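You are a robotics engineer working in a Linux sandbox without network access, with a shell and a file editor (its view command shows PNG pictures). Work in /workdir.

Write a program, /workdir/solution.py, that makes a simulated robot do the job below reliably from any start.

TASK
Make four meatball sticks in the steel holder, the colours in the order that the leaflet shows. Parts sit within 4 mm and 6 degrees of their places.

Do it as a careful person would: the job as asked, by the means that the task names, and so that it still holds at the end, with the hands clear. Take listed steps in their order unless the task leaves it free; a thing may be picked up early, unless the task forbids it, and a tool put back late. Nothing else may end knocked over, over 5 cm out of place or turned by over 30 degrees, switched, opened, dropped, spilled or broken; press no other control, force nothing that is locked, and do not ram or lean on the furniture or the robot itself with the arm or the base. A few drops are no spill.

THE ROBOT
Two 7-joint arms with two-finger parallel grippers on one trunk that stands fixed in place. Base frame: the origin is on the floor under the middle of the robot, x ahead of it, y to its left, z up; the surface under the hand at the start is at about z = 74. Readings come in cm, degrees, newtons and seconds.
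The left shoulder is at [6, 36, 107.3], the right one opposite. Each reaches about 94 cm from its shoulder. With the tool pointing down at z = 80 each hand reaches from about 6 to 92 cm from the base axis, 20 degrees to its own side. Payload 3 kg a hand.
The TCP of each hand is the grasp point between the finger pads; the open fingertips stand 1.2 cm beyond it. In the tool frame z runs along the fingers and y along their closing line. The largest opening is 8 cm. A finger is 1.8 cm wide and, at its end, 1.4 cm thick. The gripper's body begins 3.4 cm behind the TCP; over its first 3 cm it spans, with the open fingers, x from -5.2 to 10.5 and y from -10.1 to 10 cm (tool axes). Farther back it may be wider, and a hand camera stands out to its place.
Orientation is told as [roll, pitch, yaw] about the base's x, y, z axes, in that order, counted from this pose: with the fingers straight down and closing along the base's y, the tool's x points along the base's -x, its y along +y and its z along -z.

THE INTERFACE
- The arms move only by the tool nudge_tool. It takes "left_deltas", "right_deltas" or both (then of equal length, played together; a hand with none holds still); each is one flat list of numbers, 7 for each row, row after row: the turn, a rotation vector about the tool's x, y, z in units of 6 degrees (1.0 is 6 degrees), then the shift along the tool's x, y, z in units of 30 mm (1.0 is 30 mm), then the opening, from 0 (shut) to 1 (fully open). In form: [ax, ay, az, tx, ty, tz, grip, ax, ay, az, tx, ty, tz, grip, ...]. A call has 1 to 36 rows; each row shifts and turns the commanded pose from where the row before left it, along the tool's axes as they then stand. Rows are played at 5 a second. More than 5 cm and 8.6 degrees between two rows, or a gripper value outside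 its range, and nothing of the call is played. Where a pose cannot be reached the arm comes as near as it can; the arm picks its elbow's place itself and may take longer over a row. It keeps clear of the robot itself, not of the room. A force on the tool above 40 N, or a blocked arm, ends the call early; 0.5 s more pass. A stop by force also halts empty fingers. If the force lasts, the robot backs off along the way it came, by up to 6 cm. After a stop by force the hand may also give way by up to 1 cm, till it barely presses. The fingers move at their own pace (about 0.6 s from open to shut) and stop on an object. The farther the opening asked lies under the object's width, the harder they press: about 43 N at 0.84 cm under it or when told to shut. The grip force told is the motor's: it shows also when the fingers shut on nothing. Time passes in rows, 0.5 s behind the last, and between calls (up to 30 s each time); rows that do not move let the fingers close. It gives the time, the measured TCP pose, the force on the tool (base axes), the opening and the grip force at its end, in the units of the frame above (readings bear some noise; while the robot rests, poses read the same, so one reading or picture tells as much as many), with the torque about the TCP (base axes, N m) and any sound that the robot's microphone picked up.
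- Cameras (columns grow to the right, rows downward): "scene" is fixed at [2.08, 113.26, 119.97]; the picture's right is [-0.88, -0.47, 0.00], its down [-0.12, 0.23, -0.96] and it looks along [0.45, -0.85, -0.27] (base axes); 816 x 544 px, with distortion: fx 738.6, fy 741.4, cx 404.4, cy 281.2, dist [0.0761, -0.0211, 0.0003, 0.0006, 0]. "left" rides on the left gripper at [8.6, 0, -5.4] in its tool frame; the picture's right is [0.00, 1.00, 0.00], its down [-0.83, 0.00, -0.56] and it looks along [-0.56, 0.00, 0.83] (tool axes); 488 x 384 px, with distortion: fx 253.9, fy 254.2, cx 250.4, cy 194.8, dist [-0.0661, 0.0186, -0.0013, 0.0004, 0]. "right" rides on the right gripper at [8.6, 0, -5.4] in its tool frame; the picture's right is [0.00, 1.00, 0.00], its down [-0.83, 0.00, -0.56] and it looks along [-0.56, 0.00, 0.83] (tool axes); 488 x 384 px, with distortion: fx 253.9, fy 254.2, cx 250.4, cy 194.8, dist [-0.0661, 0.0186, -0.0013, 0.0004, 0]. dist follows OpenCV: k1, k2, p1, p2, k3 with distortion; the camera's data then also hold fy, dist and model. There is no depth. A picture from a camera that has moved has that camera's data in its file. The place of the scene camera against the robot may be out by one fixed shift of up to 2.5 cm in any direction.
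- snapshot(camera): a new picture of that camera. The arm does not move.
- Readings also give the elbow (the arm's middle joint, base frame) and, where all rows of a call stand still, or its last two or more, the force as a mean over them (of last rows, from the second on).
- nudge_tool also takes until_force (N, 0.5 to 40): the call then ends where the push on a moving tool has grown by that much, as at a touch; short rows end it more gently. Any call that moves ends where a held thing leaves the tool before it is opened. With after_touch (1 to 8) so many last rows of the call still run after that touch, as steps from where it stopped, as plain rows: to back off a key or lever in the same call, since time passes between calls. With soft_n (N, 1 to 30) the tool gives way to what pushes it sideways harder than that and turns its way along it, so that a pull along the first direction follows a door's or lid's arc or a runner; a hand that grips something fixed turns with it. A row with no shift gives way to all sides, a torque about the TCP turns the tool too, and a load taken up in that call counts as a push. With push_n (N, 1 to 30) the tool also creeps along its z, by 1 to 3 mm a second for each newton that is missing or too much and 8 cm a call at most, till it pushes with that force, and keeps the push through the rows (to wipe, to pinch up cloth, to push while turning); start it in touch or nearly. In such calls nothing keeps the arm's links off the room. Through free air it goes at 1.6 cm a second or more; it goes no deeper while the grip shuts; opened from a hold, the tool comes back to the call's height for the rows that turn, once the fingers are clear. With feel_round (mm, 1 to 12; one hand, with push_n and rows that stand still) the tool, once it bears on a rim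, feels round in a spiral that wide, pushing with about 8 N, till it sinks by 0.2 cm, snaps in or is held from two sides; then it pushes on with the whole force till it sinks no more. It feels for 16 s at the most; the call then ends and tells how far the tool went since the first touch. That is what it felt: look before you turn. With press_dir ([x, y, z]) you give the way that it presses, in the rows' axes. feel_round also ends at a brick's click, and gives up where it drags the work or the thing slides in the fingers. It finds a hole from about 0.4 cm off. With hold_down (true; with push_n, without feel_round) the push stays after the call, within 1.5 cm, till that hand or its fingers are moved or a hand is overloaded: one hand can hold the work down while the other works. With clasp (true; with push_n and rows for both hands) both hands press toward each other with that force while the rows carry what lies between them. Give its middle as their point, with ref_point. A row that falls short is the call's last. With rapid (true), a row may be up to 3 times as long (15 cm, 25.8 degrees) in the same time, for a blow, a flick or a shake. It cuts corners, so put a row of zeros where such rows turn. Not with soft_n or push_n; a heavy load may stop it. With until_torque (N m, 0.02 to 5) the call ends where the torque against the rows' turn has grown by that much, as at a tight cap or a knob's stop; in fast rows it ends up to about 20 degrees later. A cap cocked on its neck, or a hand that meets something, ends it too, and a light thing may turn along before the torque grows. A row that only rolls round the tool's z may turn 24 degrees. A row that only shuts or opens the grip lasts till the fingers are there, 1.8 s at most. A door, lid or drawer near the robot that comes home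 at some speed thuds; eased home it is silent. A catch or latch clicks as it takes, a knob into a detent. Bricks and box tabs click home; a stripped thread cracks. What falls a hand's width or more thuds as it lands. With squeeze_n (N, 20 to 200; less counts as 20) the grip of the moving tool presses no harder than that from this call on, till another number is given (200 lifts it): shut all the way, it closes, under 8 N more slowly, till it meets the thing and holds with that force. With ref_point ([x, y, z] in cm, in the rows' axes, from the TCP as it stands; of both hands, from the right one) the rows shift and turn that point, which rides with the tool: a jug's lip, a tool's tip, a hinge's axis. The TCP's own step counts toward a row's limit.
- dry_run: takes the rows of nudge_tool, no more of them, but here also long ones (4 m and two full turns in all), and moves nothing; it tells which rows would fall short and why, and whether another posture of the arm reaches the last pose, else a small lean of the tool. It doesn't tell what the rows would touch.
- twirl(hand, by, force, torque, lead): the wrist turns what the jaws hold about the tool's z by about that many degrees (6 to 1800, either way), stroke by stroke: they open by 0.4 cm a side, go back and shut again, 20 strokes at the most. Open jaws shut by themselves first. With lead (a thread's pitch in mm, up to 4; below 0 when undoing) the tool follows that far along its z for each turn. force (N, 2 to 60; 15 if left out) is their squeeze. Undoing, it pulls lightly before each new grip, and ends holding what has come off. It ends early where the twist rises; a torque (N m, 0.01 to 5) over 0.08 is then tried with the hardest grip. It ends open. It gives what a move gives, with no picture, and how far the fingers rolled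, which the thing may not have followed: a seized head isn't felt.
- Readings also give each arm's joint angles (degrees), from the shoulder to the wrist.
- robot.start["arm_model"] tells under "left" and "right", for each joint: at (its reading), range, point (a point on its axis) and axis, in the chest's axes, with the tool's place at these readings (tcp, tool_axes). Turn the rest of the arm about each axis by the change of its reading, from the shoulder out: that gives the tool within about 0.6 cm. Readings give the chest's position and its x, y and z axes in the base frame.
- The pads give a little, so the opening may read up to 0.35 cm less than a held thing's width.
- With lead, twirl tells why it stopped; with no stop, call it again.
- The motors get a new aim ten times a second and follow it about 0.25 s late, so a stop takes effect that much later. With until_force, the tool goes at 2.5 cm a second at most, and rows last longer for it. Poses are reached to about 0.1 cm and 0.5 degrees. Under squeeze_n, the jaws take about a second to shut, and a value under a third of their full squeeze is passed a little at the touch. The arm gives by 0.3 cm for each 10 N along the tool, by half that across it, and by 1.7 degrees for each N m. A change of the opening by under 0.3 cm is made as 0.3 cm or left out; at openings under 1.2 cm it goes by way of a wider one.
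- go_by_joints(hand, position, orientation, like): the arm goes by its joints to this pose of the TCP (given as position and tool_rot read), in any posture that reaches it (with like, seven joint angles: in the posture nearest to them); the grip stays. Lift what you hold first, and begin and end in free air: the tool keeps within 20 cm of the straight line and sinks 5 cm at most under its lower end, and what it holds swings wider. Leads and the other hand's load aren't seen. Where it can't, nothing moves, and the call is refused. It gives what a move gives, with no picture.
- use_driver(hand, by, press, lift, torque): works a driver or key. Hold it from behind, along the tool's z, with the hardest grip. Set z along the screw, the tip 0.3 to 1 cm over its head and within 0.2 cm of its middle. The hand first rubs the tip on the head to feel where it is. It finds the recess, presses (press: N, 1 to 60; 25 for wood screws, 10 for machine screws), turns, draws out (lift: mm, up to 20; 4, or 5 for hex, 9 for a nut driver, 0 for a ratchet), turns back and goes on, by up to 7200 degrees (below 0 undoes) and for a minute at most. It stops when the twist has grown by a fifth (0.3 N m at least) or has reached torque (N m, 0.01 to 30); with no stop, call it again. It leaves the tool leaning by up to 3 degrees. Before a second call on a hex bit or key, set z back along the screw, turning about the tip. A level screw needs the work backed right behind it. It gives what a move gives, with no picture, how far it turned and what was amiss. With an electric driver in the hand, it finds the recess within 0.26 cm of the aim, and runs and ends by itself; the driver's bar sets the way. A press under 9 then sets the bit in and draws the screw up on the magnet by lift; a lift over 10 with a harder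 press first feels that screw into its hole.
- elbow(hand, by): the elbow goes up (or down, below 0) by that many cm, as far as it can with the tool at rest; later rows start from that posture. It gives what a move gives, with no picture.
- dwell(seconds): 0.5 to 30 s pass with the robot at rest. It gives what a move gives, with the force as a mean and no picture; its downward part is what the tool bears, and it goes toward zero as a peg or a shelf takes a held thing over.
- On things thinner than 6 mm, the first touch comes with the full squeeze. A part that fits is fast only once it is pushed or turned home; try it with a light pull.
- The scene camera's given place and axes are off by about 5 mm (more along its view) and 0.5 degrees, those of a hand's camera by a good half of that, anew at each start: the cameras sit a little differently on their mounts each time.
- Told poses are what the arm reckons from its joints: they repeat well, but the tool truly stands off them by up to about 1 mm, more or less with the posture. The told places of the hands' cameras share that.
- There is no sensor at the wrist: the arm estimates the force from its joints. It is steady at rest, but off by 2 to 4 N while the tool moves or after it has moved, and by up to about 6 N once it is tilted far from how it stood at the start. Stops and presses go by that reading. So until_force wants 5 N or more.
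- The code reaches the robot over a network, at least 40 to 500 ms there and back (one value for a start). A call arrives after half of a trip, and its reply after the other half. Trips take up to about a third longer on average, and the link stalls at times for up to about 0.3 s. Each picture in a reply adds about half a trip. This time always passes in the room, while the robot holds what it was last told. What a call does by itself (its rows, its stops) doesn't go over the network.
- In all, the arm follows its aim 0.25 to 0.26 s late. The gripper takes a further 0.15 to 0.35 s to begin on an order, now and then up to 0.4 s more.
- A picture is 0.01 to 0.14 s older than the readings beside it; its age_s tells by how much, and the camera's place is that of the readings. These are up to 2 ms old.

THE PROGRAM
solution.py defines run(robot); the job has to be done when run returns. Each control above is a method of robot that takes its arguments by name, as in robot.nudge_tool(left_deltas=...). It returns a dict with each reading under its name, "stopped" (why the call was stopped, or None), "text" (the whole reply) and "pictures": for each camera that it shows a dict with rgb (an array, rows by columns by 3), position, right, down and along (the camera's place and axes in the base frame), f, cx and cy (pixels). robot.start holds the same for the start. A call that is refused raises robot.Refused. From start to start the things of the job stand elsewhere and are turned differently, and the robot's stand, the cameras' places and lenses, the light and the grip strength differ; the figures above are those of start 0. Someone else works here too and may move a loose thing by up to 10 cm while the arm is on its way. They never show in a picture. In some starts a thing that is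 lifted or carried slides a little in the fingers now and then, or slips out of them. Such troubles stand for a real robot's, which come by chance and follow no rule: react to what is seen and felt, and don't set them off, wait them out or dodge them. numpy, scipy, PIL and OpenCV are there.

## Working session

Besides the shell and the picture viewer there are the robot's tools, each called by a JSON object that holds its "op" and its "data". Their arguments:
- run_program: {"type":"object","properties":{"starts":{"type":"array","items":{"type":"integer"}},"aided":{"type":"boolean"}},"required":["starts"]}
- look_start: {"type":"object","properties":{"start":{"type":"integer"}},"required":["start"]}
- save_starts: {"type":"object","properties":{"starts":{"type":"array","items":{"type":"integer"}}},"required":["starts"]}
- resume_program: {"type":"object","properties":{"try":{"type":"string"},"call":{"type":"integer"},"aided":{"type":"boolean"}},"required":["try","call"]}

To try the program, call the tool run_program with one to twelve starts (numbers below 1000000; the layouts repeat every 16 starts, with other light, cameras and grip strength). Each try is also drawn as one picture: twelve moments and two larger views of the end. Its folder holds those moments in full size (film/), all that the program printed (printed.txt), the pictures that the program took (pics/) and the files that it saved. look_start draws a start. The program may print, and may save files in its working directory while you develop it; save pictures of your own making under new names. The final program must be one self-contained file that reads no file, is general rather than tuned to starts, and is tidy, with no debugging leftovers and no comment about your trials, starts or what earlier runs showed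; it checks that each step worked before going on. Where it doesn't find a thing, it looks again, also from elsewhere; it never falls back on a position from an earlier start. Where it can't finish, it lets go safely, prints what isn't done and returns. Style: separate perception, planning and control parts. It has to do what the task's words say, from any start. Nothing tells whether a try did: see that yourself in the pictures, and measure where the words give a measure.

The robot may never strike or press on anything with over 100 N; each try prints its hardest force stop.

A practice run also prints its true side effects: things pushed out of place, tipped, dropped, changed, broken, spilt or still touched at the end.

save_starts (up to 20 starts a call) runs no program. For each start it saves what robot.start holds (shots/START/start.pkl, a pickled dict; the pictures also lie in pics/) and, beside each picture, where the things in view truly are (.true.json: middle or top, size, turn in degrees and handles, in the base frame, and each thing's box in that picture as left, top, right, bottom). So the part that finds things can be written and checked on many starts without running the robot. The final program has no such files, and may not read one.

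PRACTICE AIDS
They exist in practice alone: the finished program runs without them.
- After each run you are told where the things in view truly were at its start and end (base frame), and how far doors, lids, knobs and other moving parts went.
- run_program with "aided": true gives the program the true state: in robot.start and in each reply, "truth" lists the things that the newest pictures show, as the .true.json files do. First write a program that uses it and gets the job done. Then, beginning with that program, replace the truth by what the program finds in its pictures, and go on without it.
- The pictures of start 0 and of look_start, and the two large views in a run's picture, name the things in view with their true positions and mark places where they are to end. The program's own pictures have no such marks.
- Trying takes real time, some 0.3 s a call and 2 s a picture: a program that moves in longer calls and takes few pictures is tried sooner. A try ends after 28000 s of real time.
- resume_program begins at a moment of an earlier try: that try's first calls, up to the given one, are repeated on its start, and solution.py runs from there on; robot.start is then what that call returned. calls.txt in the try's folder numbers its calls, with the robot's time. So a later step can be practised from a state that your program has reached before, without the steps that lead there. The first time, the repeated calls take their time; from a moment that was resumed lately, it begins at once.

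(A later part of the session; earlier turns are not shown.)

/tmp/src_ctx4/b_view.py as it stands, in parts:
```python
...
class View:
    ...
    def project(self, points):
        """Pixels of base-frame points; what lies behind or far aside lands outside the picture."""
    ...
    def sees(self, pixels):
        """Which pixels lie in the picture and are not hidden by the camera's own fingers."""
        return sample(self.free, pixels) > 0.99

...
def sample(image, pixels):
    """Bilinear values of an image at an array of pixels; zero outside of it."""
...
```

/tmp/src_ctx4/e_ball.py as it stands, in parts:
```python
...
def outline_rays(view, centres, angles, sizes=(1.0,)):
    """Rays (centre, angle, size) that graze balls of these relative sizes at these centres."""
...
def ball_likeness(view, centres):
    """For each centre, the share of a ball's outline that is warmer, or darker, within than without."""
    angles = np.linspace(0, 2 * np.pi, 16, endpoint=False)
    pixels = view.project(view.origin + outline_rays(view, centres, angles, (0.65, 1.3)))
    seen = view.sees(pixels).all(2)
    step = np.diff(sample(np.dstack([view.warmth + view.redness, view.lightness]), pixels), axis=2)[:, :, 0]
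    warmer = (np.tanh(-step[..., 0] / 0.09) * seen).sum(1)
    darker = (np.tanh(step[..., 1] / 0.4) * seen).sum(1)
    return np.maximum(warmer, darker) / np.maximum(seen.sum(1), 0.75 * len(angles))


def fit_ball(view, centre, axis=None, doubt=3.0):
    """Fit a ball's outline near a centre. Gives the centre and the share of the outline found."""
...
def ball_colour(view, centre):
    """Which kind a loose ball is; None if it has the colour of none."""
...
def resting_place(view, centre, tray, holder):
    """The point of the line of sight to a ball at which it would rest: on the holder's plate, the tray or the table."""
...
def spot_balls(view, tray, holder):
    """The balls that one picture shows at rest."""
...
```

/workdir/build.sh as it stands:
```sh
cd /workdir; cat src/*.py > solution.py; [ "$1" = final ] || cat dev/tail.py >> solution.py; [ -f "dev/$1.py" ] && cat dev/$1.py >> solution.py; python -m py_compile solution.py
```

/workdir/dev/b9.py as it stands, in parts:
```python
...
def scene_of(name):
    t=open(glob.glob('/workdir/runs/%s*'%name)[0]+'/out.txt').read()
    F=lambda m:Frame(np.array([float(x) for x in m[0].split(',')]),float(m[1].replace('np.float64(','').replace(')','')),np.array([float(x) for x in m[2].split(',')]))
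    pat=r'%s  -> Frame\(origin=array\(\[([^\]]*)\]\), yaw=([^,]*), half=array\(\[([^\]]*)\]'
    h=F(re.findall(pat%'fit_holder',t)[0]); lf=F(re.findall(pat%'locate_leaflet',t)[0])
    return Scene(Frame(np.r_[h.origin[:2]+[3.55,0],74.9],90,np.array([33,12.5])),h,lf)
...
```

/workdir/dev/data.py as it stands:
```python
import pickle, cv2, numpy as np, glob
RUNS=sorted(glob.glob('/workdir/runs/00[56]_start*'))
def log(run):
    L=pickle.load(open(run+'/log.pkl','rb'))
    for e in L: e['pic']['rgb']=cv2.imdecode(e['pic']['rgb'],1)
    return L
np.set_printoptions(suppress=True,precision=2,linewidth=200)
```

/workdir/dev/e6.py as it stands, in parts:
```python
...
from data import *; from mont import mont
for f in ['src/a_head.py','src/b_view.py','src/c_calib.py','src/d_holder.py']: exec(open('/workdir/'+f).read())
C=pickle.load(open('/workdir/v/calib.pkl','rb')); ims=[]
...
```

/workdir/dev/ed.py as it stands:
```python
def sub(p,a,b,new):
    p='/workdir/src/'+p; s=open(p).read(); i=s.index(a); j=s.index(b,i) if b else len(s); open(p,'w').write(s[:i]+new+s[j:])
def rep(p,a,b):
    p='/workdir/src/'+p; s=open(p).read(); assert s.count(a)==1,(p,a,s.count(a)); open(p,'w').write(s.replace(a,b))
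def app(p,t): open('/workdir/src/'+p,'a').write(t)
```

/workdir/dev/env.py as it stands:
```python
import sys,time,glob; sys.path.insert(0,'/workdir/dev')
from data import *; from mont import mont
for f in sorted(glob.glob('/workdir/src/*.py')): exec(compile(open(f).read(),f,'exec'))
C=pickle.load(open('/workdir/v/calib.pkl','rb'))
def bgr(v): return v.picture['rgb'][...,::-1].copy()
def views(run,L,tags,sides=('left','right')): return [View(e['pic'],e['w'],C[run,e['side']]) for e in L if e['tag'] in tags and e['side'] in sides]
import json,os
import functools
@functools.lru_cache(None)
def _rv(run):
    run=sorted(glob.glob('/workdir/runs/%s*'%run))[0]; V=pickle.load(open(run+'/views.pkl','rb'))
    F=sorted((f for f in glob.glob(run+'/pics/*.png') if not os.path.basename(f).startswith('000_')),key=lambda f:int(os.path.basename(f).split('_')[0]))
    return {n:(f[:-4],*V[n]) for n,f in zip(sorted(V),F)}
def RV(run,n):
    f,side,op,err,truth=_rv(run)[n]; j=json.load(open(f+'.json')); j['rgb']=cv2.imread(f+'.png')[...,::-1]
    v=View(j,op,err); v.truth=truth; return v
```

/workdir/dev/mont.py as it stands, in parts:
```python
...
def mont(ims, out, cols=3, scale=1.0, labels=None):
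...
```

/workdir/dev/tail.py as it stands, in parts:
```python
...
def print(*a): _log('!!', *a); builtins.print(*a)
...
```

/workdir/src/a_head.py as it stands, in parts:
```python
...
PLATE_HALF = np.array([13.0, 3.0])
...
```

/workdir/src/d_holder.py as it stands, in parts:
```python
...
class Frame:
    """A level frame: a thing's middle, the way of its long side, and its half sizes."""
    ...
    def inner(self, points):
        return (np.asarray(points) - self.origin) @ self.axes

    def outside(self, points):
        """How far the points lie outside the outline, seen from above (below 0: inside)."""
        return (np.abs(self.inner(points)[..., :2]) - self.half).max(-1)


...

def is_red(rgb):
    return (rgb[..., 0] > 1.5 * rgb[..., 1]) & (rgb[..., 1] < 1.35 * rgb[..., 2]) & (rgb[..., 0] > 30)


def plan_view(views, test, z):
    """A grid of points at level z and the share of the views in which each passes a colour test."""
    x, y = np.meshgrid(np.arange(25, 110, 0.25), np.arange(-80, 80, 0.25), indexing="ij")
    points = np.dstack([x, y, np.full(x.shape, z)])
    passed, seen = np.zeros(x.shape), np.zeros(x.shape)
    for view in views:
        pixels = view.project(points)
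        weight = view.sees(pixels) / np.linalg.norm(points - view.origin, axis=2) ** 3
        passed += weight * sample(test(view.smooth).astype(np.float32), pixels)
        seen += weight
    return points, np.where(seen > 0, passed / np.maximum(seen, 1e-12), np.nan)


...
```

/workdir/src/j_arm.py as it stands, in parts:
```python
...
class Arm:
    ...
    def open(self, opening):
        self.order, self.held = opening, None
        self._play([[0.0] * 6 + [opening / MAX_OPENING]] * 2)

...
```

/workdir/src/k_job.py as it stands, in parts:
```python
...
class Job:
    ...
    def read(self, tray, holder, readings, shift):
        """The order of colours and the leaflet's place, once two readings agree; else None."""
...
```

```bash
cd /workdir && r=runs/015_start11; sed -n '548,556p;628,640p;668,722p' $r/out.txt | cut -c1-260
```

```text
> add_ball (1) t=549
  = plan_ball  -> Plan(17 prawn@[68.57  2.32 76.08] left pick [  68.62    2.5    76.62    0.    -20.   -105.  ] place [-20.   0.])
  > examine (Plan(17 prawn@[68.57  2.32 76.08] left pick [  68.62    2.5    76.62    0.    -20.   -105.  ] place [-20.   0.])) t=549
      #416 r 12  [42.08, -44.95, 104.12] [0.0, -0.1, -0.1] w 0.0 [0.3, 0.9, -0.4] 
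      #418 l 19  [68.55, 2.47, 83.56] [-0.3, -19.9, -105.1] w 4.61 [-1.4, 1.5, -0.7] 
      look V419 [68.54  2.46 83.53] [('stick', [65.9, -0.6, 83.3], 3), ('black', [65.9, -0.5, 80.5], 0), ('prawn', [68.2, 4.6, 76.1], 0)]
!! a prawn ball is not where it was
> let_go () t=558
> add_ball (1) t=558
  > stack_reaches (0, 1) t=631
      #474 l 3  [58.98, -0.21, 93.95] [-0.1, -10.0, 0.1] w 4.03 [0.9, -2.0, -2.1] 
      look V475 [58.98 -0.27 93.94] []
    = ball_shown_at (V475, [66.02 -0.28 82.88]) -> True
  = stack_reaches  -> True
> add_ball (0) t=633
  = plan_ball  -> Plan(47 prawn@[68.18  4.56 76.08] left pick [  68.22    4.74   76.62    0.    -20.   -105.  ] place [-20.   0.])
  > examine (Plan(47 prawn@[68.18  4.56 76.08] left pick [  68.22    4.74   76.62    0.    -20.   -105.  ] place [-20.   0.])) t=633
      #477 l 16  [68.19, 4.75, 83.59] [-0.2, -20.0, -105.1] w 4.61 [-1.5, -0.2, -0.8] 
      look V478 [68.24  4.72 83.56] [('prawn', [68.2, 4.6, 76.1], 0)]
!! a prawn ball is not where it was
> let_go () t=638
> add_ball (0) t=638
      look V516 [ 70.58 -16.63  95.98] []
    = fit_plate  -> Frame(origin=array([ 65.73, -10.23,  73.98]), yaw=np.float64(88.72191126562257), half=array([13.,  3.]))
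> add_ball (0) t=676
  = plan_ball  -> Plan(50 prawn@[68.28  4.46 76.08] left pick [  68.41    4.59   76.62    0.    -20.   -135.  ] place [-20.   0.])
  > examine (Plan(50 prawn@[68.28  4.46 76.08] left pick [  68.41    4.59   76.62    0.    -20.   -135.  ] place [-20.   0.])) t=676
      #518 r 14  [42.03, -44.94, 104.08] [0.0, 0.1, 0.2] w 7.99 [0.4, 0.9, -0.9] 
      #520 l 18  [68.63, 4.76, 83.59] [-0.2, -20.2, -134.9] w 4.64 [-2.5, -0.5, -0.3] 
      look V521 [68.59  4.64 83.61] [('prawn', [68.2, 4.6, 76.1], 0)]
!! a prawn ball is not where it was
> let_go () t=686
> add_ball (0) t=686
  = plan_ball  -> None
  > search (<function Job.add_ball.<locals>.<lambda> at 0x7f4d09203c40>) t=686
      #523 l 18  [53.56, 8.72, 104.0] [0.3, 24.8, 0.4] w 7.99 [-1.2, 0.6, -2.4] 
      look V524 [ 53.56   8.69 103.96] []
      #526 l 6  [70.81, 11.81, 99.94] [-0.1, 10.0, -0.2] w 7.99 [0.5, -0.3, -0.4] 
      look V527 [70.82 11.83 99.94] []
      #529 l 3  [74.19, 18.91, 96.0] [-0.1, -10.0, -0.1] w 7.99 [-2.6, -1.7, -1.2] 
      look V530 [74.19 18.89 95.97] []
      #531 DRY left hand would fall short: row 2, 3 (row 2: joint 1 at its end (1 is at the shoulder); short by 0.4 cm and 0.0 degrees; another posture of the arm reaches the last pose)
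      #532 DRY left hand would fall short: row 4 (row 4: joint 1 at its end (1 is at the shoulder); short by 10.9 cm and 13.0 degrees; another posture of the arm reaches the last pose)
      #533 DRY left hand would fall short: row 3, 4 (row 3: joint 1 at its end (1 is at the shoulder); short by 2.1 cm and 1.0 degrees; another posture of the arm reaches the last pose)
      #534 DRY left hand would fall short: row 4 (row 4: joint 1 at its end (1 is at the shoulder); short by 10.3 cm and 10.0 degrees; another posture of the arm reaches the last pose)
      #535 l 15  [41.99, 44.9, 110.02] [-0.1, -10.1, -0.2] w 7.99 [-0.8, -0.5, -2.5] 
      #538 l 20  [58.06, -10.87, 102.23] [-0.1, 20.1, 0.1] w 7.99 [-0.6, 2.4, -0.7] 
      look V539 [ 58.05 -10.9  102.2 ] []
      #541 l 6  [69.21, -2.87, 95.9] [0.1, 5.0, 0.4] w 7.99 [-2.3, 0.3, -0.9] 
      look V542 [69.15 -2.94 95.92] [('stick', [66.0, -0.4, 83.3], 1), ('black', [66.0, -0.4, 80.5], 0), ('fish', [66.0, -0.5, 83.0], 0)]
      #544 l 3  [67.71, -10.54, 96.0] [0.0, 5.0, -0.1] w 7.99 [0.3, 0.6, -0.2] 
      look V545 [ 67.72 -10.54  95.95] [('stick', [65.8, -7.1, 83.3], 2), ('stick', [65.6, -13.5, 83.3], 2), ('black', [65.6, -13.6, 83.0], 0), ('prawn', [65.7, -13.4, 80.5], 0), ('prawn', [65.8, -7.1, 83.0], 0), ('fish', [65.8, -6.9, 80.5], 0)]
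    = fit_plate  -> None
      #547 l 21  [42.2, 45.14, 103.81] [-0.3, -0.2, -0.5] w 7.99 [-1.4, -2.0, -0.6] 
      #549 r 5  [53.73, -39.32, 104.04] [-0.3, 25.0, -0.5] w 7.99 [-0.5, 0.8, -0.8] 
      look V550 [ 53.71 -39.28 104.04] []
      #552 r 6  [70.79, -41.88, 99.87] [0.3, 10.1, 0.3] w 7.99 [0.7, -0.1, -0.2] 
      look V553 [ 70.74 -41.96  99.9 ] []
      #555 r 3  [74.29, -49.17, 96.15] [-0.3, -10.2, -0.2] w 7.99 [-1.0, 0.0, 0.2] 
      look V556 [ 74.26 -49.3   96.12] []
      #558 r 12  [57.59, -19.18, 102.02] [0.1, 19.9, 0.0] w 7.99 [1.1, -0.3, -0.4] 
      look V559 [ 57.55 -19.23 102.06] []
      #561 r 5  [69.14, -16.71, 95.95] [0.1, 5.1, 0.1] w 7.99 [-0.2, -0.9, 0.3] 
      look V562 [ 69.11 -16.7   95.95] [('stick', [65.6, -13.5, 83.3], 2), ('stick', [65.5, -19.7, 83.3], 2), ('black', [65.6, -13.6, 83.0], 0), ('prawn', [65.7, -13.4, 80.5], 0), ('black', [65.5, -19.8, 80.5], 0), ('prawn', [65.5, -19.7, 83.0], 0)]
      #564 r 4  [69.16, -7.56, 95.96] [0.0, 5.0, 0.1] w 7.99 [0.0, -0.2, 0.3] 
      look V565 [69.11 -7.58 96.01] [('stick', [65.8, -7.1, 83.3], 2), ('prawn', [65.8, -7.1, 83.0], 0), ('fish', [65.8, -6.9, 80.5], 0)]
    = fit_plate  -> Frame(origin=array([ 65.72, -10.23,  73.98]), yaw=np.float64(88.66004807388576), half=array([13.,  3.]))
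> add_ball (0) t=736
  = plan_ball  -> Plan(60 prawn@[68.23  4.62 76.08] left pick [68.44  4.99 76.65  0.   50.   60.  ] place None)
  > examine (Plan(60 prawn@[68.23  4.62 76.08] left pick [68.44  4.99 76.65  0.   50.   60.  ] place None)) t=736
      #567 r 16  [41.94, -44.97, 104.04] [0.2, 0.0, -0.1] w 7.99 [0.5, 0.6, -0.2] 
      #569 l 18  [68.5, 5.04, 83.62] [0.2, 50.0, 60.4] w 4.61 [-3.2, 0.4, -0.3] 
      look V570 [68.56  5.01 83.5 ] [('prawn', [68.2, 4.6, 76.1], 0)]
    = hole_axis (V570, [68.18  4.64 76.08]) -> [0.05 0.03 1.  ]
  > take_ball  t=746
      #571 l 1  [68.47, 4.99, 83.54] [0.0, 49.9, 59.8] w 4.61 [-1.5, 0.7, -1.4] 
      #572 l 1  [68.33, 5.05, 83.66] [0.0, 49.9, 60.4] w 4.61 [-2.3, 0.8, -1.3] 
```

```bash
cd /workdir && cat > dev/show.py <<'E'
exec(open('/workdir/dev/env.py').read())
run=sys.argv[1]; ns=[int(a) for a in sys.argv[2:]]
mont([cv2.resize(bgr(RV(run,n)),None,fx=1.25,fy=1.25) for n in ns],'v/t.png',3,labels=[str(n) for n in ns])
E
python dev/show.py 015_start11 419 478 521 570 542 545
```

```text
(no output)
```

View /workdir/v/t.png

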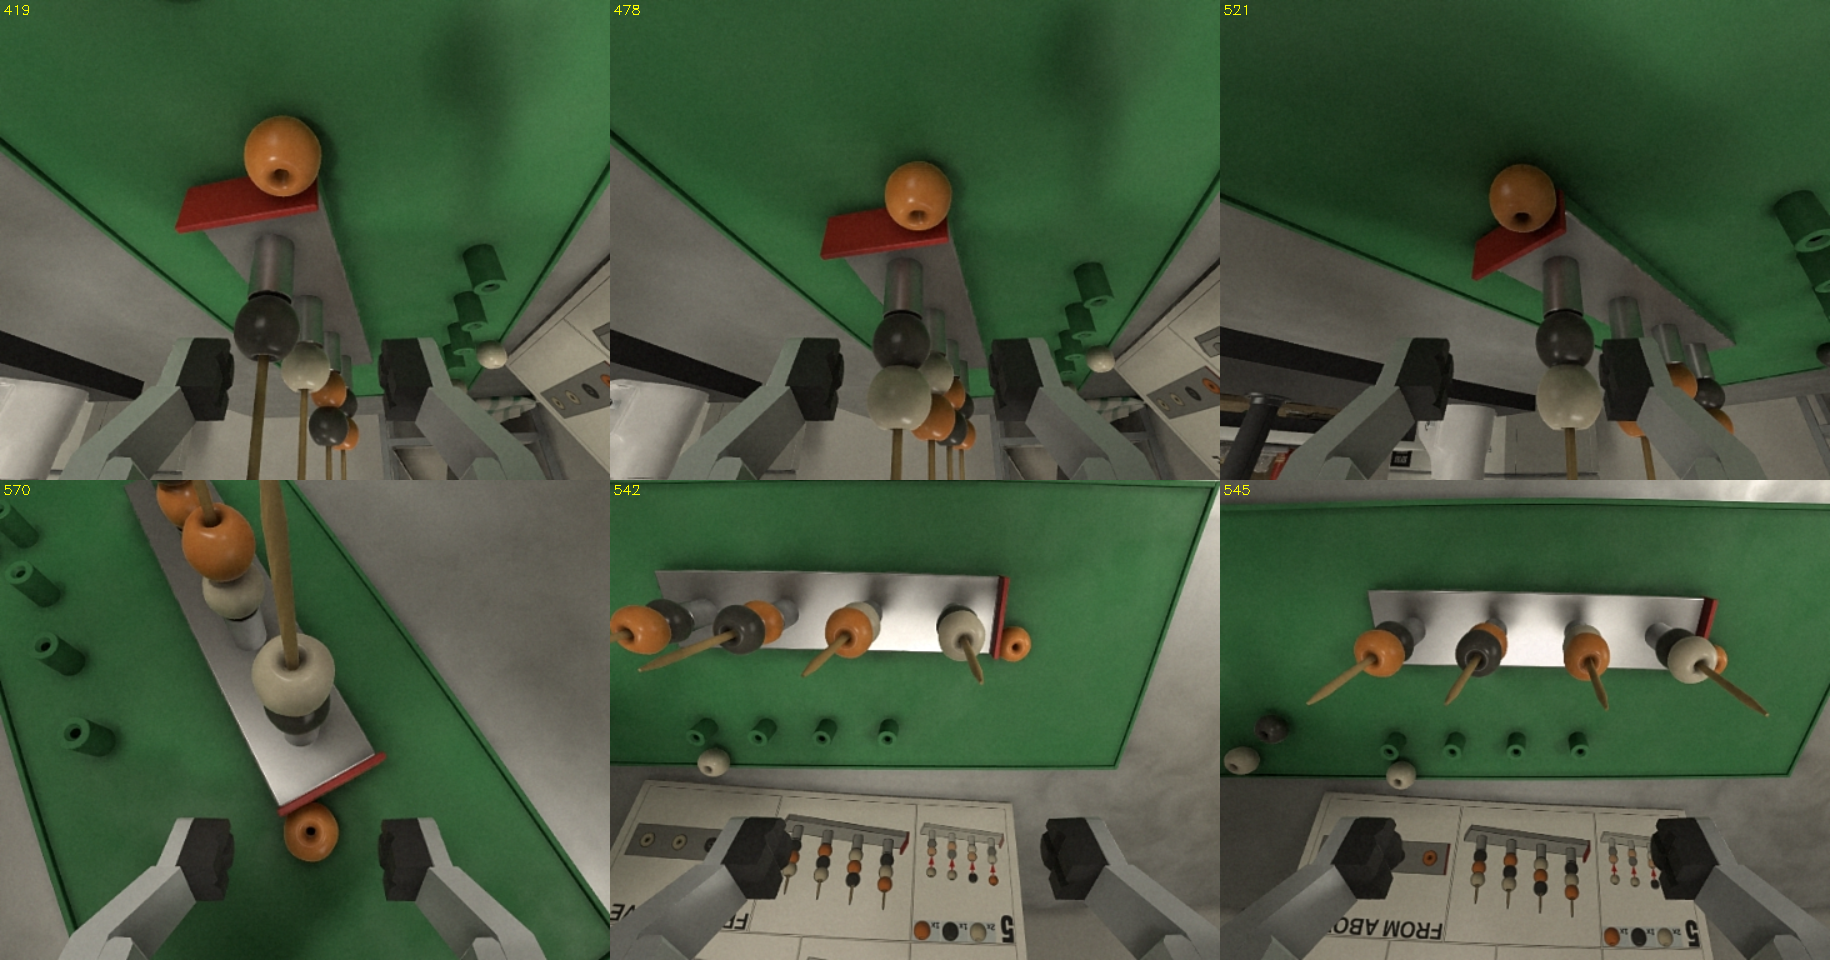

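```bash
cd /workdir && cat > /tmp/e.py <<'E'
exec(open('/workdir/dev/ed.py').read())
rep('e_ball.py','''    seen = view.sees(pixels).all(2)
    step =''','''    seen = view.sees(pixels).all(2) & ~is_red(sample(view.smooth, pixels[:, :, 1]))
    step =''')
E
python /tmp/e.py; cat > dev/q4.py <<'E'
exec(open('/workdir/dev/b9.py').read().rsplit('if __name__',1)[0])
sc=scene_of('015_start11'); sc.holder=Frame(np.array([65.82,-10.03,73.98]),88.8,PLATE_HALF)
for n in (419,478,521,570,542,545): print(n,[(b.colour,b.centre,round(b.trust,2)) for b in spot_balls(RV('015_start11',n),sc.tray,sc.holder) if abs(b.centre[1]-4)<5])
sc=scene_of('014_start12'); c=0
for n in _rv('014_start12'):
    v=RV('014_start12',n)
    T=[t for t in v.truth or [] if 'black' in t['name'] and abs(t['centre'][2]-78.3)<.3 and t['centre'][1]>0]
    if T and np.linalg.norm(v.origin-T[0]['centre'])<35:
        c+=1; ce=np.array(T[0]['centre']); f,sh=fit_ball(v,ce)
        print(n,ce,round(ball_likeness(v,ce)[0],2),round(sh,2),f-ce,[(b.colour,b.centre,round(b.trust,2)) for b in spot_balls(v,sc.tray,sc.holder) if np.linalg.norm(b.centre-ce)<3])
        if c>30: break
E
python dev/q4.py; python dev/b9.py 012_start10 013_start7 | tail -12
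```

```text
419 [('prawn ball', array([68.17,  4.5 , 76.08]), np.float64(1.97))]
478 []
521 []
570 [('prawn ball', array([68.18,  4.64, 76.08]), np.float64(2.24))]
542 [('prawn ball', array([68.23,  4.63, 76.08]), np.float64(1.12)), ('black meatball', array([113.51,   1.77,  75.18]), np.float64(0.99)), ('fish ball', array([113.76,   6.18,  75.18]), np.float64(0.91))]
545 []
239 [60.9  2.1 78.3] 0.68 0.47 [-0.63  0.01  1.67] []
242 [60.9  2.1 78.3] 0.76 0.71 [ 0.12 -0.01 -0.31] []
245 [60.9  2.1 78.3] 0.79 0.56 [-0.88  0.2   0.68] []
248 [60.9  2.1 78.3] 0.73 0.75 [ 0.54  0.26 -0.85] []
254 [60.9  2.1 78.3] 0.73 0.81 [-0.1  -0.18 -0.41] [('black meatball', array([60.87,  1.78, 77.48]), np.float64(0.73))]
257 [60.9  2.1 78.3] 0.67 0.8 [-0.13 -0.    0.03] []
284 [60.9  2.1 78.3] 0.7 0.72 [ 0.14  0.11 -0.68] []
286 [60.9  2.1 78.3] 0.65 0.56 [-1.46  0.06  2.75] [('black meatball', array([60.89,  1.97, 77.48]), np.float64(0.98))]
293 [60.9  2.1 78.3] 0.56 0.64 [ 0.43 -0.02 -0.66] []
296 [60.9  2.1 78.3] 0.0 0.0 [0. 0. 0.] []
305 [60.9  2.1 78.3] 0.13 0.0 [0. 0. 0.] []
308 [60.9  2.1 78.3] 0.41 0.62 [ 0.67  0.94 -1.01] []
311 [60.9  2.1 78.3] 0.54 0.6 [-1.3  -1.35  1.21] []
331 [60.9  2.1 78.3] 0.0 0.0 [0. 0. 0.] []
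338 [60.9  2.1 78.3] 0.0 0.0 [0. 0. 0.] []
340 [60.9  2.1 78.3] 0.0 0.0 [0. 0. 0.] []
347 [60.9  2.1 78.3] 0.43 0.61 [ 0.26  0.49 -0.54] []
359 [60.9  2.1 78.3] 0.36 0.62 [-0.28 -0.82  0.7 ] []
361 [60.9  2.1 78.3] 0.34 0.61 [-0.01 -0.07 -0.17] []
368 [60.9  2.1 78.3] 0.47 0.71 [ 0.19  0.03 -0.28] [('black meatball', array([63.27,  1.87, 77.48]), np.float64(0.77))]
371 [60.9  2.1 78.3] 0.49 0.51 [-0.37  0.8   0.09] []
384 [60.9  2.1 78.3] 0.53 0.94 [ 0.8  -0.12 -0.35] [('black meatball', array([63.1 ,  2.07, 77.48]), np.float64(0.72))]
393 [60.9  2.1 78.3] 0.37 0.61 [-0.13 -0.22  0.23] []
396 [60.9  2.1 78.3] 0.54 0.67 [ 0.21  0.04 -0.38] []
399 [60.9  2.1 78.3] 0.63 0.61 [ 0.6   0.03 -0.77] []
402 [60.9  2.1 78.3] 0.44 0.61 [ 0.27  0.08 -0.46] [('black meatball', array([63.16,  1.3 , 77.48]), np.float64(0.68))]
428 [60.9  2.1 78.3] 0.48 0.53 [-1.71  0.08  2.96] []
431 [60.9  2.1 78.3] 0.13 0.69 [-1.05 -4.29  4.03] []
443 [60.9  2.1 78.3] 0.0 0.0 [0. 0. 0.] []
450 [60.9  2.1 78.3] 0.69 0.56 [ 0.15  0.87 -1.8 ] []
452 [60.9  2.1 78.3] 0.48 0.78 [ 0.    0.02 -0.54] []
012_start10 tp 252 on plate 7 fp 1
013_start7 tp 141 on plate 0 fp 0
```

```bash
cd /workdir && cat > dev/q5.py <<'E'
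exec(open('/workdir/dev/b9.py').read().rsplit('if __name__',1)[0])
sc=scene_of('015_start11'); sc.holder=Frame(np.array([65.82,-10.03,73.98]),88.8,PLATE_HALF)
for n in (478,521):
    v=RV('015_start11',n); ce=np.array([68.2,4.6,76.1]); f,sh=fit_ball(v,ce)
    angles = np.linspace(0, 2 * np.pi, 16, endpoint=False)
    px=v.project(v.origin + outline_rays(v, ce, angles, (0.65, 1.3)))[0]
    print(n,ball_likeness(v,ce),sh,f,resting_place(v,f,sc.tray,sc.holder),ball_colour(v,f)); print(sample(v.smooth,px[:,1]).round().T, np.diff(sample(v.warmth+v.redness,px),axis=1).T)
E
python dev/q5.py
```

```text
478 [0.4] 0.9583333333333334 [68.26  4.8  76.35] [68.18  4.53 76.08] prawn ball
[[35. 34. 63. 81. 83. 81. 84. 59. 44. 40. 38. 33. 33. 37. 37. 33.]
 [64. 57. 35. 20. 22. 22. 24. 25. 70. 66. 62. 60. 58. 64. 64. 58.]
 [37. 33. 23. 14. 15. 13. 15. 14. 41. 38. 35. 33. 32. 36. 37. 33.]] [[-2.04 -1.96 -0.31  0.62  0.59  0.64  0.93  0.07 -2.06 -2.13 -2.08 -2.08 -2.   -2.02 -2.04 -1.97]]
521 [0.38] 1.0 [68.46  4.81 76.46] [68.17  4.55 76.08] prawn ball
[[14.  9. 23. 38. 36. 49. 57. 59. 19. 29. 27. 23. 20. 18. 19. 18.]
 [27. 20. 25.  9.  6. 11. 14. 15. 32. 50. 45. 38. 36. 32. 31. 31.]
 [12.  8. 11.  5.  3.  7.  7.  7. 16. 27. 25. 19. 17. 14. 15. 16.]] [[-1.9  -1.71 -1.05  0.51  0.73  0.54  0.77  0.94 -1.71 -1.93 -1.71 -1.28 -1.83 -1.82 -1.75 -1.81]]
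```

```bash
cd /workdir && cat > dev/q6.py <<'E'
exec(open('/workdir/dev/b9.py').read().rsplit('if __name__',1)[0])
def new(rgb):
    red, green, blue = np.moveaxis(rgb, -1, 0)
    return (red > 1.5 * green) & (red * blue > 1.4 * green ** 2) & (red > 25)
for d in sorted(glob.glob('/workdir/runs/01[1-9]*')):
    name=os.path.basename(d); sc=scene_of(name); vs=[RV(name,n) for n in sorted(_rv(name))[:8]]; out=[]
    for test in (is_red,new):
        pts,red=plan_view(vs,test,76.8); al=sc.holder.inner(pts[(red>.3)&(sc.holder.outside(pts)<2)])[:,0]
        out.append(((al>0).sum(),(al<0).sum(),((red>.3)&(sc.holder.outside(pts)>2)&(sc.tray.outside(pts)<10)).sum()))
    print(name,np.array(out).ravel())
E
python dev/q6.py
```

```text
011_start11 [ 80   0   8 105   0   3]
011_start12 [ 52   0   1 106   0   0]
011_start2 [ 79   0   3 100   0   3]
011_start3 [46  0  0 99  0  2]
012_start10 [ 84   0   0 108   0   0]
012_start4 [57  0  0 95  0  0]
012_start5 [ 69   0  22 121   0  18]
012_start6 [69  0  0 79  0  0]
012_start8 [54  0  4 95  0  2]
012_start9 [71  0  0 96  0  0]
013_start13 [ 57   0   0 115   0   0]
013_start7 [ 71   0   0 117   0   0]
014_start11 [ 80   0   6 102   0   3]
014_start12 [ 51   0   0 102   0   0]
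015_start11 [ 95   0   8 103   0   4]
015_start3 [ 52   0   0 110   0   5]
```

```bash
cd /workdir && cat > /tmp/e.py <<'E'
exec(open('/workdir/dev/ed.py').read())
sub('d_holder.py','def is_red(','def plan_view(','''def is_red(rgb):
    """Red, as against a prawn ball's orange."""
    red, green, blue = np.moveaxis(rgb, -1, 0)
    return (red > 1.5 * green) & (red * blue > 1.4 * green ** 2) & (red > 25)


''')
E
python /tmp/e.py; python dev/q4.py | head -6;  python dev/b9.py 012_start10 013_start7 014_start12 | tail -22; sh build.sh dropb
```

```text
419 [('prawn ball', array([68.16,  4.5 , 76.08]), np.float64(3.23))]
478 [('prawn ball', array([68.18,  4.53, 76.08]), np.float64(2.63))]
521 [('prawn ball', array([68.17,  4.55, 76.08]), np.float64(2.71))]
570 [('prawn ball', array([68.18,  4.64, 76.08]), np.float64(2.2))]
542 [('prawn ball', array([68.23,  4.63, 76.08]), np.float64(1.12)), ('black meatball', array([113.51,   1.77,  75.18]), np.float64(0.99)), ('fish ball', array([113.76,   6.18,  75.18]), np.float64(0.91))]
545 []
012_start10 tp 252 on plate 7 fp 1
013_start7 tp 141 on plate 0 fp 0
014_start12 317 FP fish ball [58.04  0.08 77.48] 0.61 53 PLATE 3.6
014_start12 384 FP black meatball [63.1   2.07 77.48] 0.72 33 PLATE 2.3
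014_start12 634 FP black meatball [58.12  0.03 77.48] 0.57 53 PLATE 3.6
014_start12 tp 399 on plate 72 fp 3
```

{"op": "run_program", "data": {"starts": [5,10], "aided": true}}

```text
start 5: the program crashed; ended at 250 s after 233 calls; force stops 0; side effects: stick black is still touched; picture: runs/016_start5/film.png
truly, at the start (base frame, cm): bamboo stick middle [81.9, 9.3, 81.9], turned -90.0 degrees; bamboo stick middle [81.9, 3.3, 81.9], turned -90.0 degrees; bamboo stick middle [81.5, -2.7, 81.9], turned -90.0 degrees; bamboo stick middle [81.4, -9.2, 81.9], turned -90.0 degrees; pierced black meatball middle [58.6, -25.0, 75.3], turned 97.0 degrees; pierced fish ball middle [91.5, -36.9, 75.2], turned -23.0 degrees; pierced prawn ball middle [55.8, 9.4, 75.2], turned -114.0 degrees; pierced black meatball middle [53.5, 26.5, 75.2], turned 122.0 degrees; pierced fish ball middle [77.8, 4.8, 76.1], turned -1.0 degrees; pierced prawn ball middle [72.8, 25.9, 76.1], turned 170.0 degrees; pierced black meatball middle [67.6, -28.8, 76.1], turned 28.0 degrees; pierced prawn ball middle [75.8, -27.1, 76.1], turned 176.0 degrees; pierced prawn ball middle [58.6, -14.0, 75.2], turned -124.0 degrees; pierced black meatball middle [90.5, -30.7, 75.2], turned -118.0 degrees; pierced fish ball middle [81.5, 21.2, 76.1], turned -73.0 degrees; pierced fish ball middle [84.5, -31.0, 76.1], turned 90.0 degrees
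truly, at the end (base frame, cm): bamboo stick middle [80.6, 6.6, 76.9], turned 9.0 degrees; bamboo stick middle [70.7, 9.8, 83.3], turned -71.0 degrees; bamboo stick middle [70.9, -3.4, 83.3], turned -89.0 degrees; pierced black meatball middle [58.6, -25.0, 75.3], turned 97.0 degrees; pierced fish ball middle [91.5, -36.9, 75.2], turned -23.0 degrees; pierced prawn ball middle [55.8, 9.4, 75.2], turned -114.0 degrees; pierced black meatball middle [53.4, 26.5, 82.2], turned 121.0 degrees; pierced fish ball middle [77.8, 4.8, 76.1], turned -1.0 degrees; pierced prawn ball middle [72.8, 25.9, 76.1], turned 170.0 degrees; pierced black meatball middle [67.6, -28.8, 76.1], turned 28.0 degrees; pierced prawn ball middle [75.8, -27.1, 76.1], turned 176.0 degrees; pierced prawn ball middle [58.6, -14.0, 75.2], turned -124.0 degrees; pierced fish ball middle [81.5, 21.2, 76.1], turned -73.0 degrees; stick holder middle [70.7, 0.2, 77.1], turned -90.0 degrees; prep board middle [74.2, 0.0, 75.6], turned -90.0 degrees
Traceback (most recent call last):
  File "solution.py", line 2050, in run
    try: _run(_Robot(robot))
         ~~~~^^^^^^^^^^^^^^^
  File "solution.py", line 1989, in run
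    step()
    ~~~~^^
  File "solution.py", line 1942, in build
    self.persist(self.add_ball, index,
    ~~~~~~~~~~~~^^^^^^^^^^^^^^^^^^^^^^
  File "solution.py", line 1911, in persist
    self.attempt(step, index)
    ~~~~~~~~~~~~^^^^^^^^^^^^^
  File "solution.py", line 1902, in attempt
    step(index)
    ~~~~^^^^^^^
  File "solution.py", line 2017, in g
    try: r = f(*a, **k)
             ~^^^^^^^^^
  File "solution.py", line 1784, in add_ball
    self.thread_ball(index, plan.place)
    ~~~~~~~~~~~~~~~~^^^^^^^^^^^^^^^^^^^
  File "solution.py", line 2065, in _thr2
    way = s.ways_to(goal)[0]; P = np.concatenate([between(x, y, 1, 5) for x, y in zip([a.pose] + way, way)])
          ~~~~~~~~~~~~~~~^^^
TypeError: 'itertools.islice' object is not subscriptable

start 10: the program crashed; ended at 170 s after 147 calls; force stops 0; side effects: stick black is still touched; picture: runs/016_start10/film.png
truly, at the start (base frame, cm): bamboo stick middle [76.9, 4.3, 81.9], turned -90.0 degrees; bamboo stick middle [76.9, -1.7, 81.9], turned -90.0 degrees; bamboo stick middle [76.5, -7.7, 81.9], turned -90.0 degrees; bamboo stick middle [76.4, -14.2, 81.9], turned -90.0 degrees; pierced black meatball middle [60.9, -33.5, 76.1], turned -44.0 degrees; pierced fish ball middle [70.4, -33.7, 76.1], turned 59.0 degrees; pierced prawn ball middle [68.4, 15.2, 76.1], turned -177.0 degrees; pierced black meatball middle [65.4, 21.5, 76.1], turned -123.0 degrees; pierced fish ball middle [76.8, 11.0, 76.1], turned 119.0 degrees; pierced prawn ball middle [69.4, 26.6, 76.1], turned -86.0 degrees; pierced black meatball middle [58.7, -25.2, 76.1], turned 23.0 degrees; pierced prawn ball middle [67.8, -41.8, 75.2], turned -156.0 degrees; pierced prawn ball middle [47.8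, 8.2, 75.2], turned 104.0 degrees; pierced black meatball middle [86.7, -31.1, 75.2], turned 159.0 degrees; pierced fish ball middle [78.9, 17.8, 76.1], turned -128.0 degrees; pierced fish ball middle [77.7, -34.1, 76.1], turned -55.0 degrees
truly, at the end (base frame, cm): bamboo stick middle [65.7, 4.8, 83.3], turned -68.0 degrees; bamboo stick middle [65.7, -1.7, 83.3], turned -68.0 degrees; bamboo stick middle [65.6, -8.2, 83.3], turned -91.0 degrees; bamboo stick middle [66.0, -14.8, 83.3], turned -87.0 degrees; pierced black meatball middle [60.9, -33.4, 83.1], turned -44.0 degrees; pierced prawn ball middle [68.4, 15.2, 76.1], turned -177.0 degrees; pierced black meatball middle [65.4, 21.5, 76.1], turned -123.0 degrees; pierced fish ball middle [76.8, 11.0, 76.1], turned 119.0 degrees; pierced prawn ball middle [69.4, 26.6, 76.1], turned -86.0 degrees; pierced black meatball middle [58.7, -25.2, 76.1], turned 23.0 degrees; pierced prawn ball middle [67.8, -41.8, 75.2], turned -156.0 degrees; pierced prawn ball middle [47.8, 8.2, 75.2], turned 104.0 degrees; pierced black meatball middle [86.7, -31.1, 75.2], turned 159.0 degrees; pierced fish ball middle [78.9, 17.8, 76.1], turned -128.0 degrees; pierced fish ball middle [77.7, -34.1, 76.1], turned -55.0 degrees; stick holder middle [65.7, -4.8, 77.1], turned -90.0 degrees
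Traceback (most recent call last):
  File "solution.py", line 2050, in run
    try: _run(_Robot(robot))
         ~~~~^^^^^^^^^^^^^^^
  File "solution.py", line 1989, in run
    step()
    ~~~~^^
  File "solution.py", line 1942, in build
    self.persist(self.add_ball, index,
    ~~~~~~~~~~~~^^^^^^^^^^^^^^^^^^^^^^
  File "solution.py", line 1911, in persist
    self.attempt(step, index)
    ~~~~~~~~~~~~^^^^^^^^^^^^^
  File "solution.py", line 1902, in attempt
    step(index)
    ~~~~^^^^^^^
  File "solution.py", line 2017, in g
    try: r = f(*a, **k)
             ~^^^^^^^^^
  File "solution.py", line 1784, in add_ball
    self.thread_ball(index, plan.place)
    ~~~~~~~~~~~~~~~~^^^^^^^^^^^^^^^^^^^
  File "solution.py", line 2065, in _thr2
    way = s.ways_to(goal)[0]; P = np.concatenate([between(x, y, 1, 5) for x, y in zip([a.pose] + way, way)])
          ~~~~~~~~~~~~~~~^^^
TypeError: 'itertools.islice' object is not subscriptable
```

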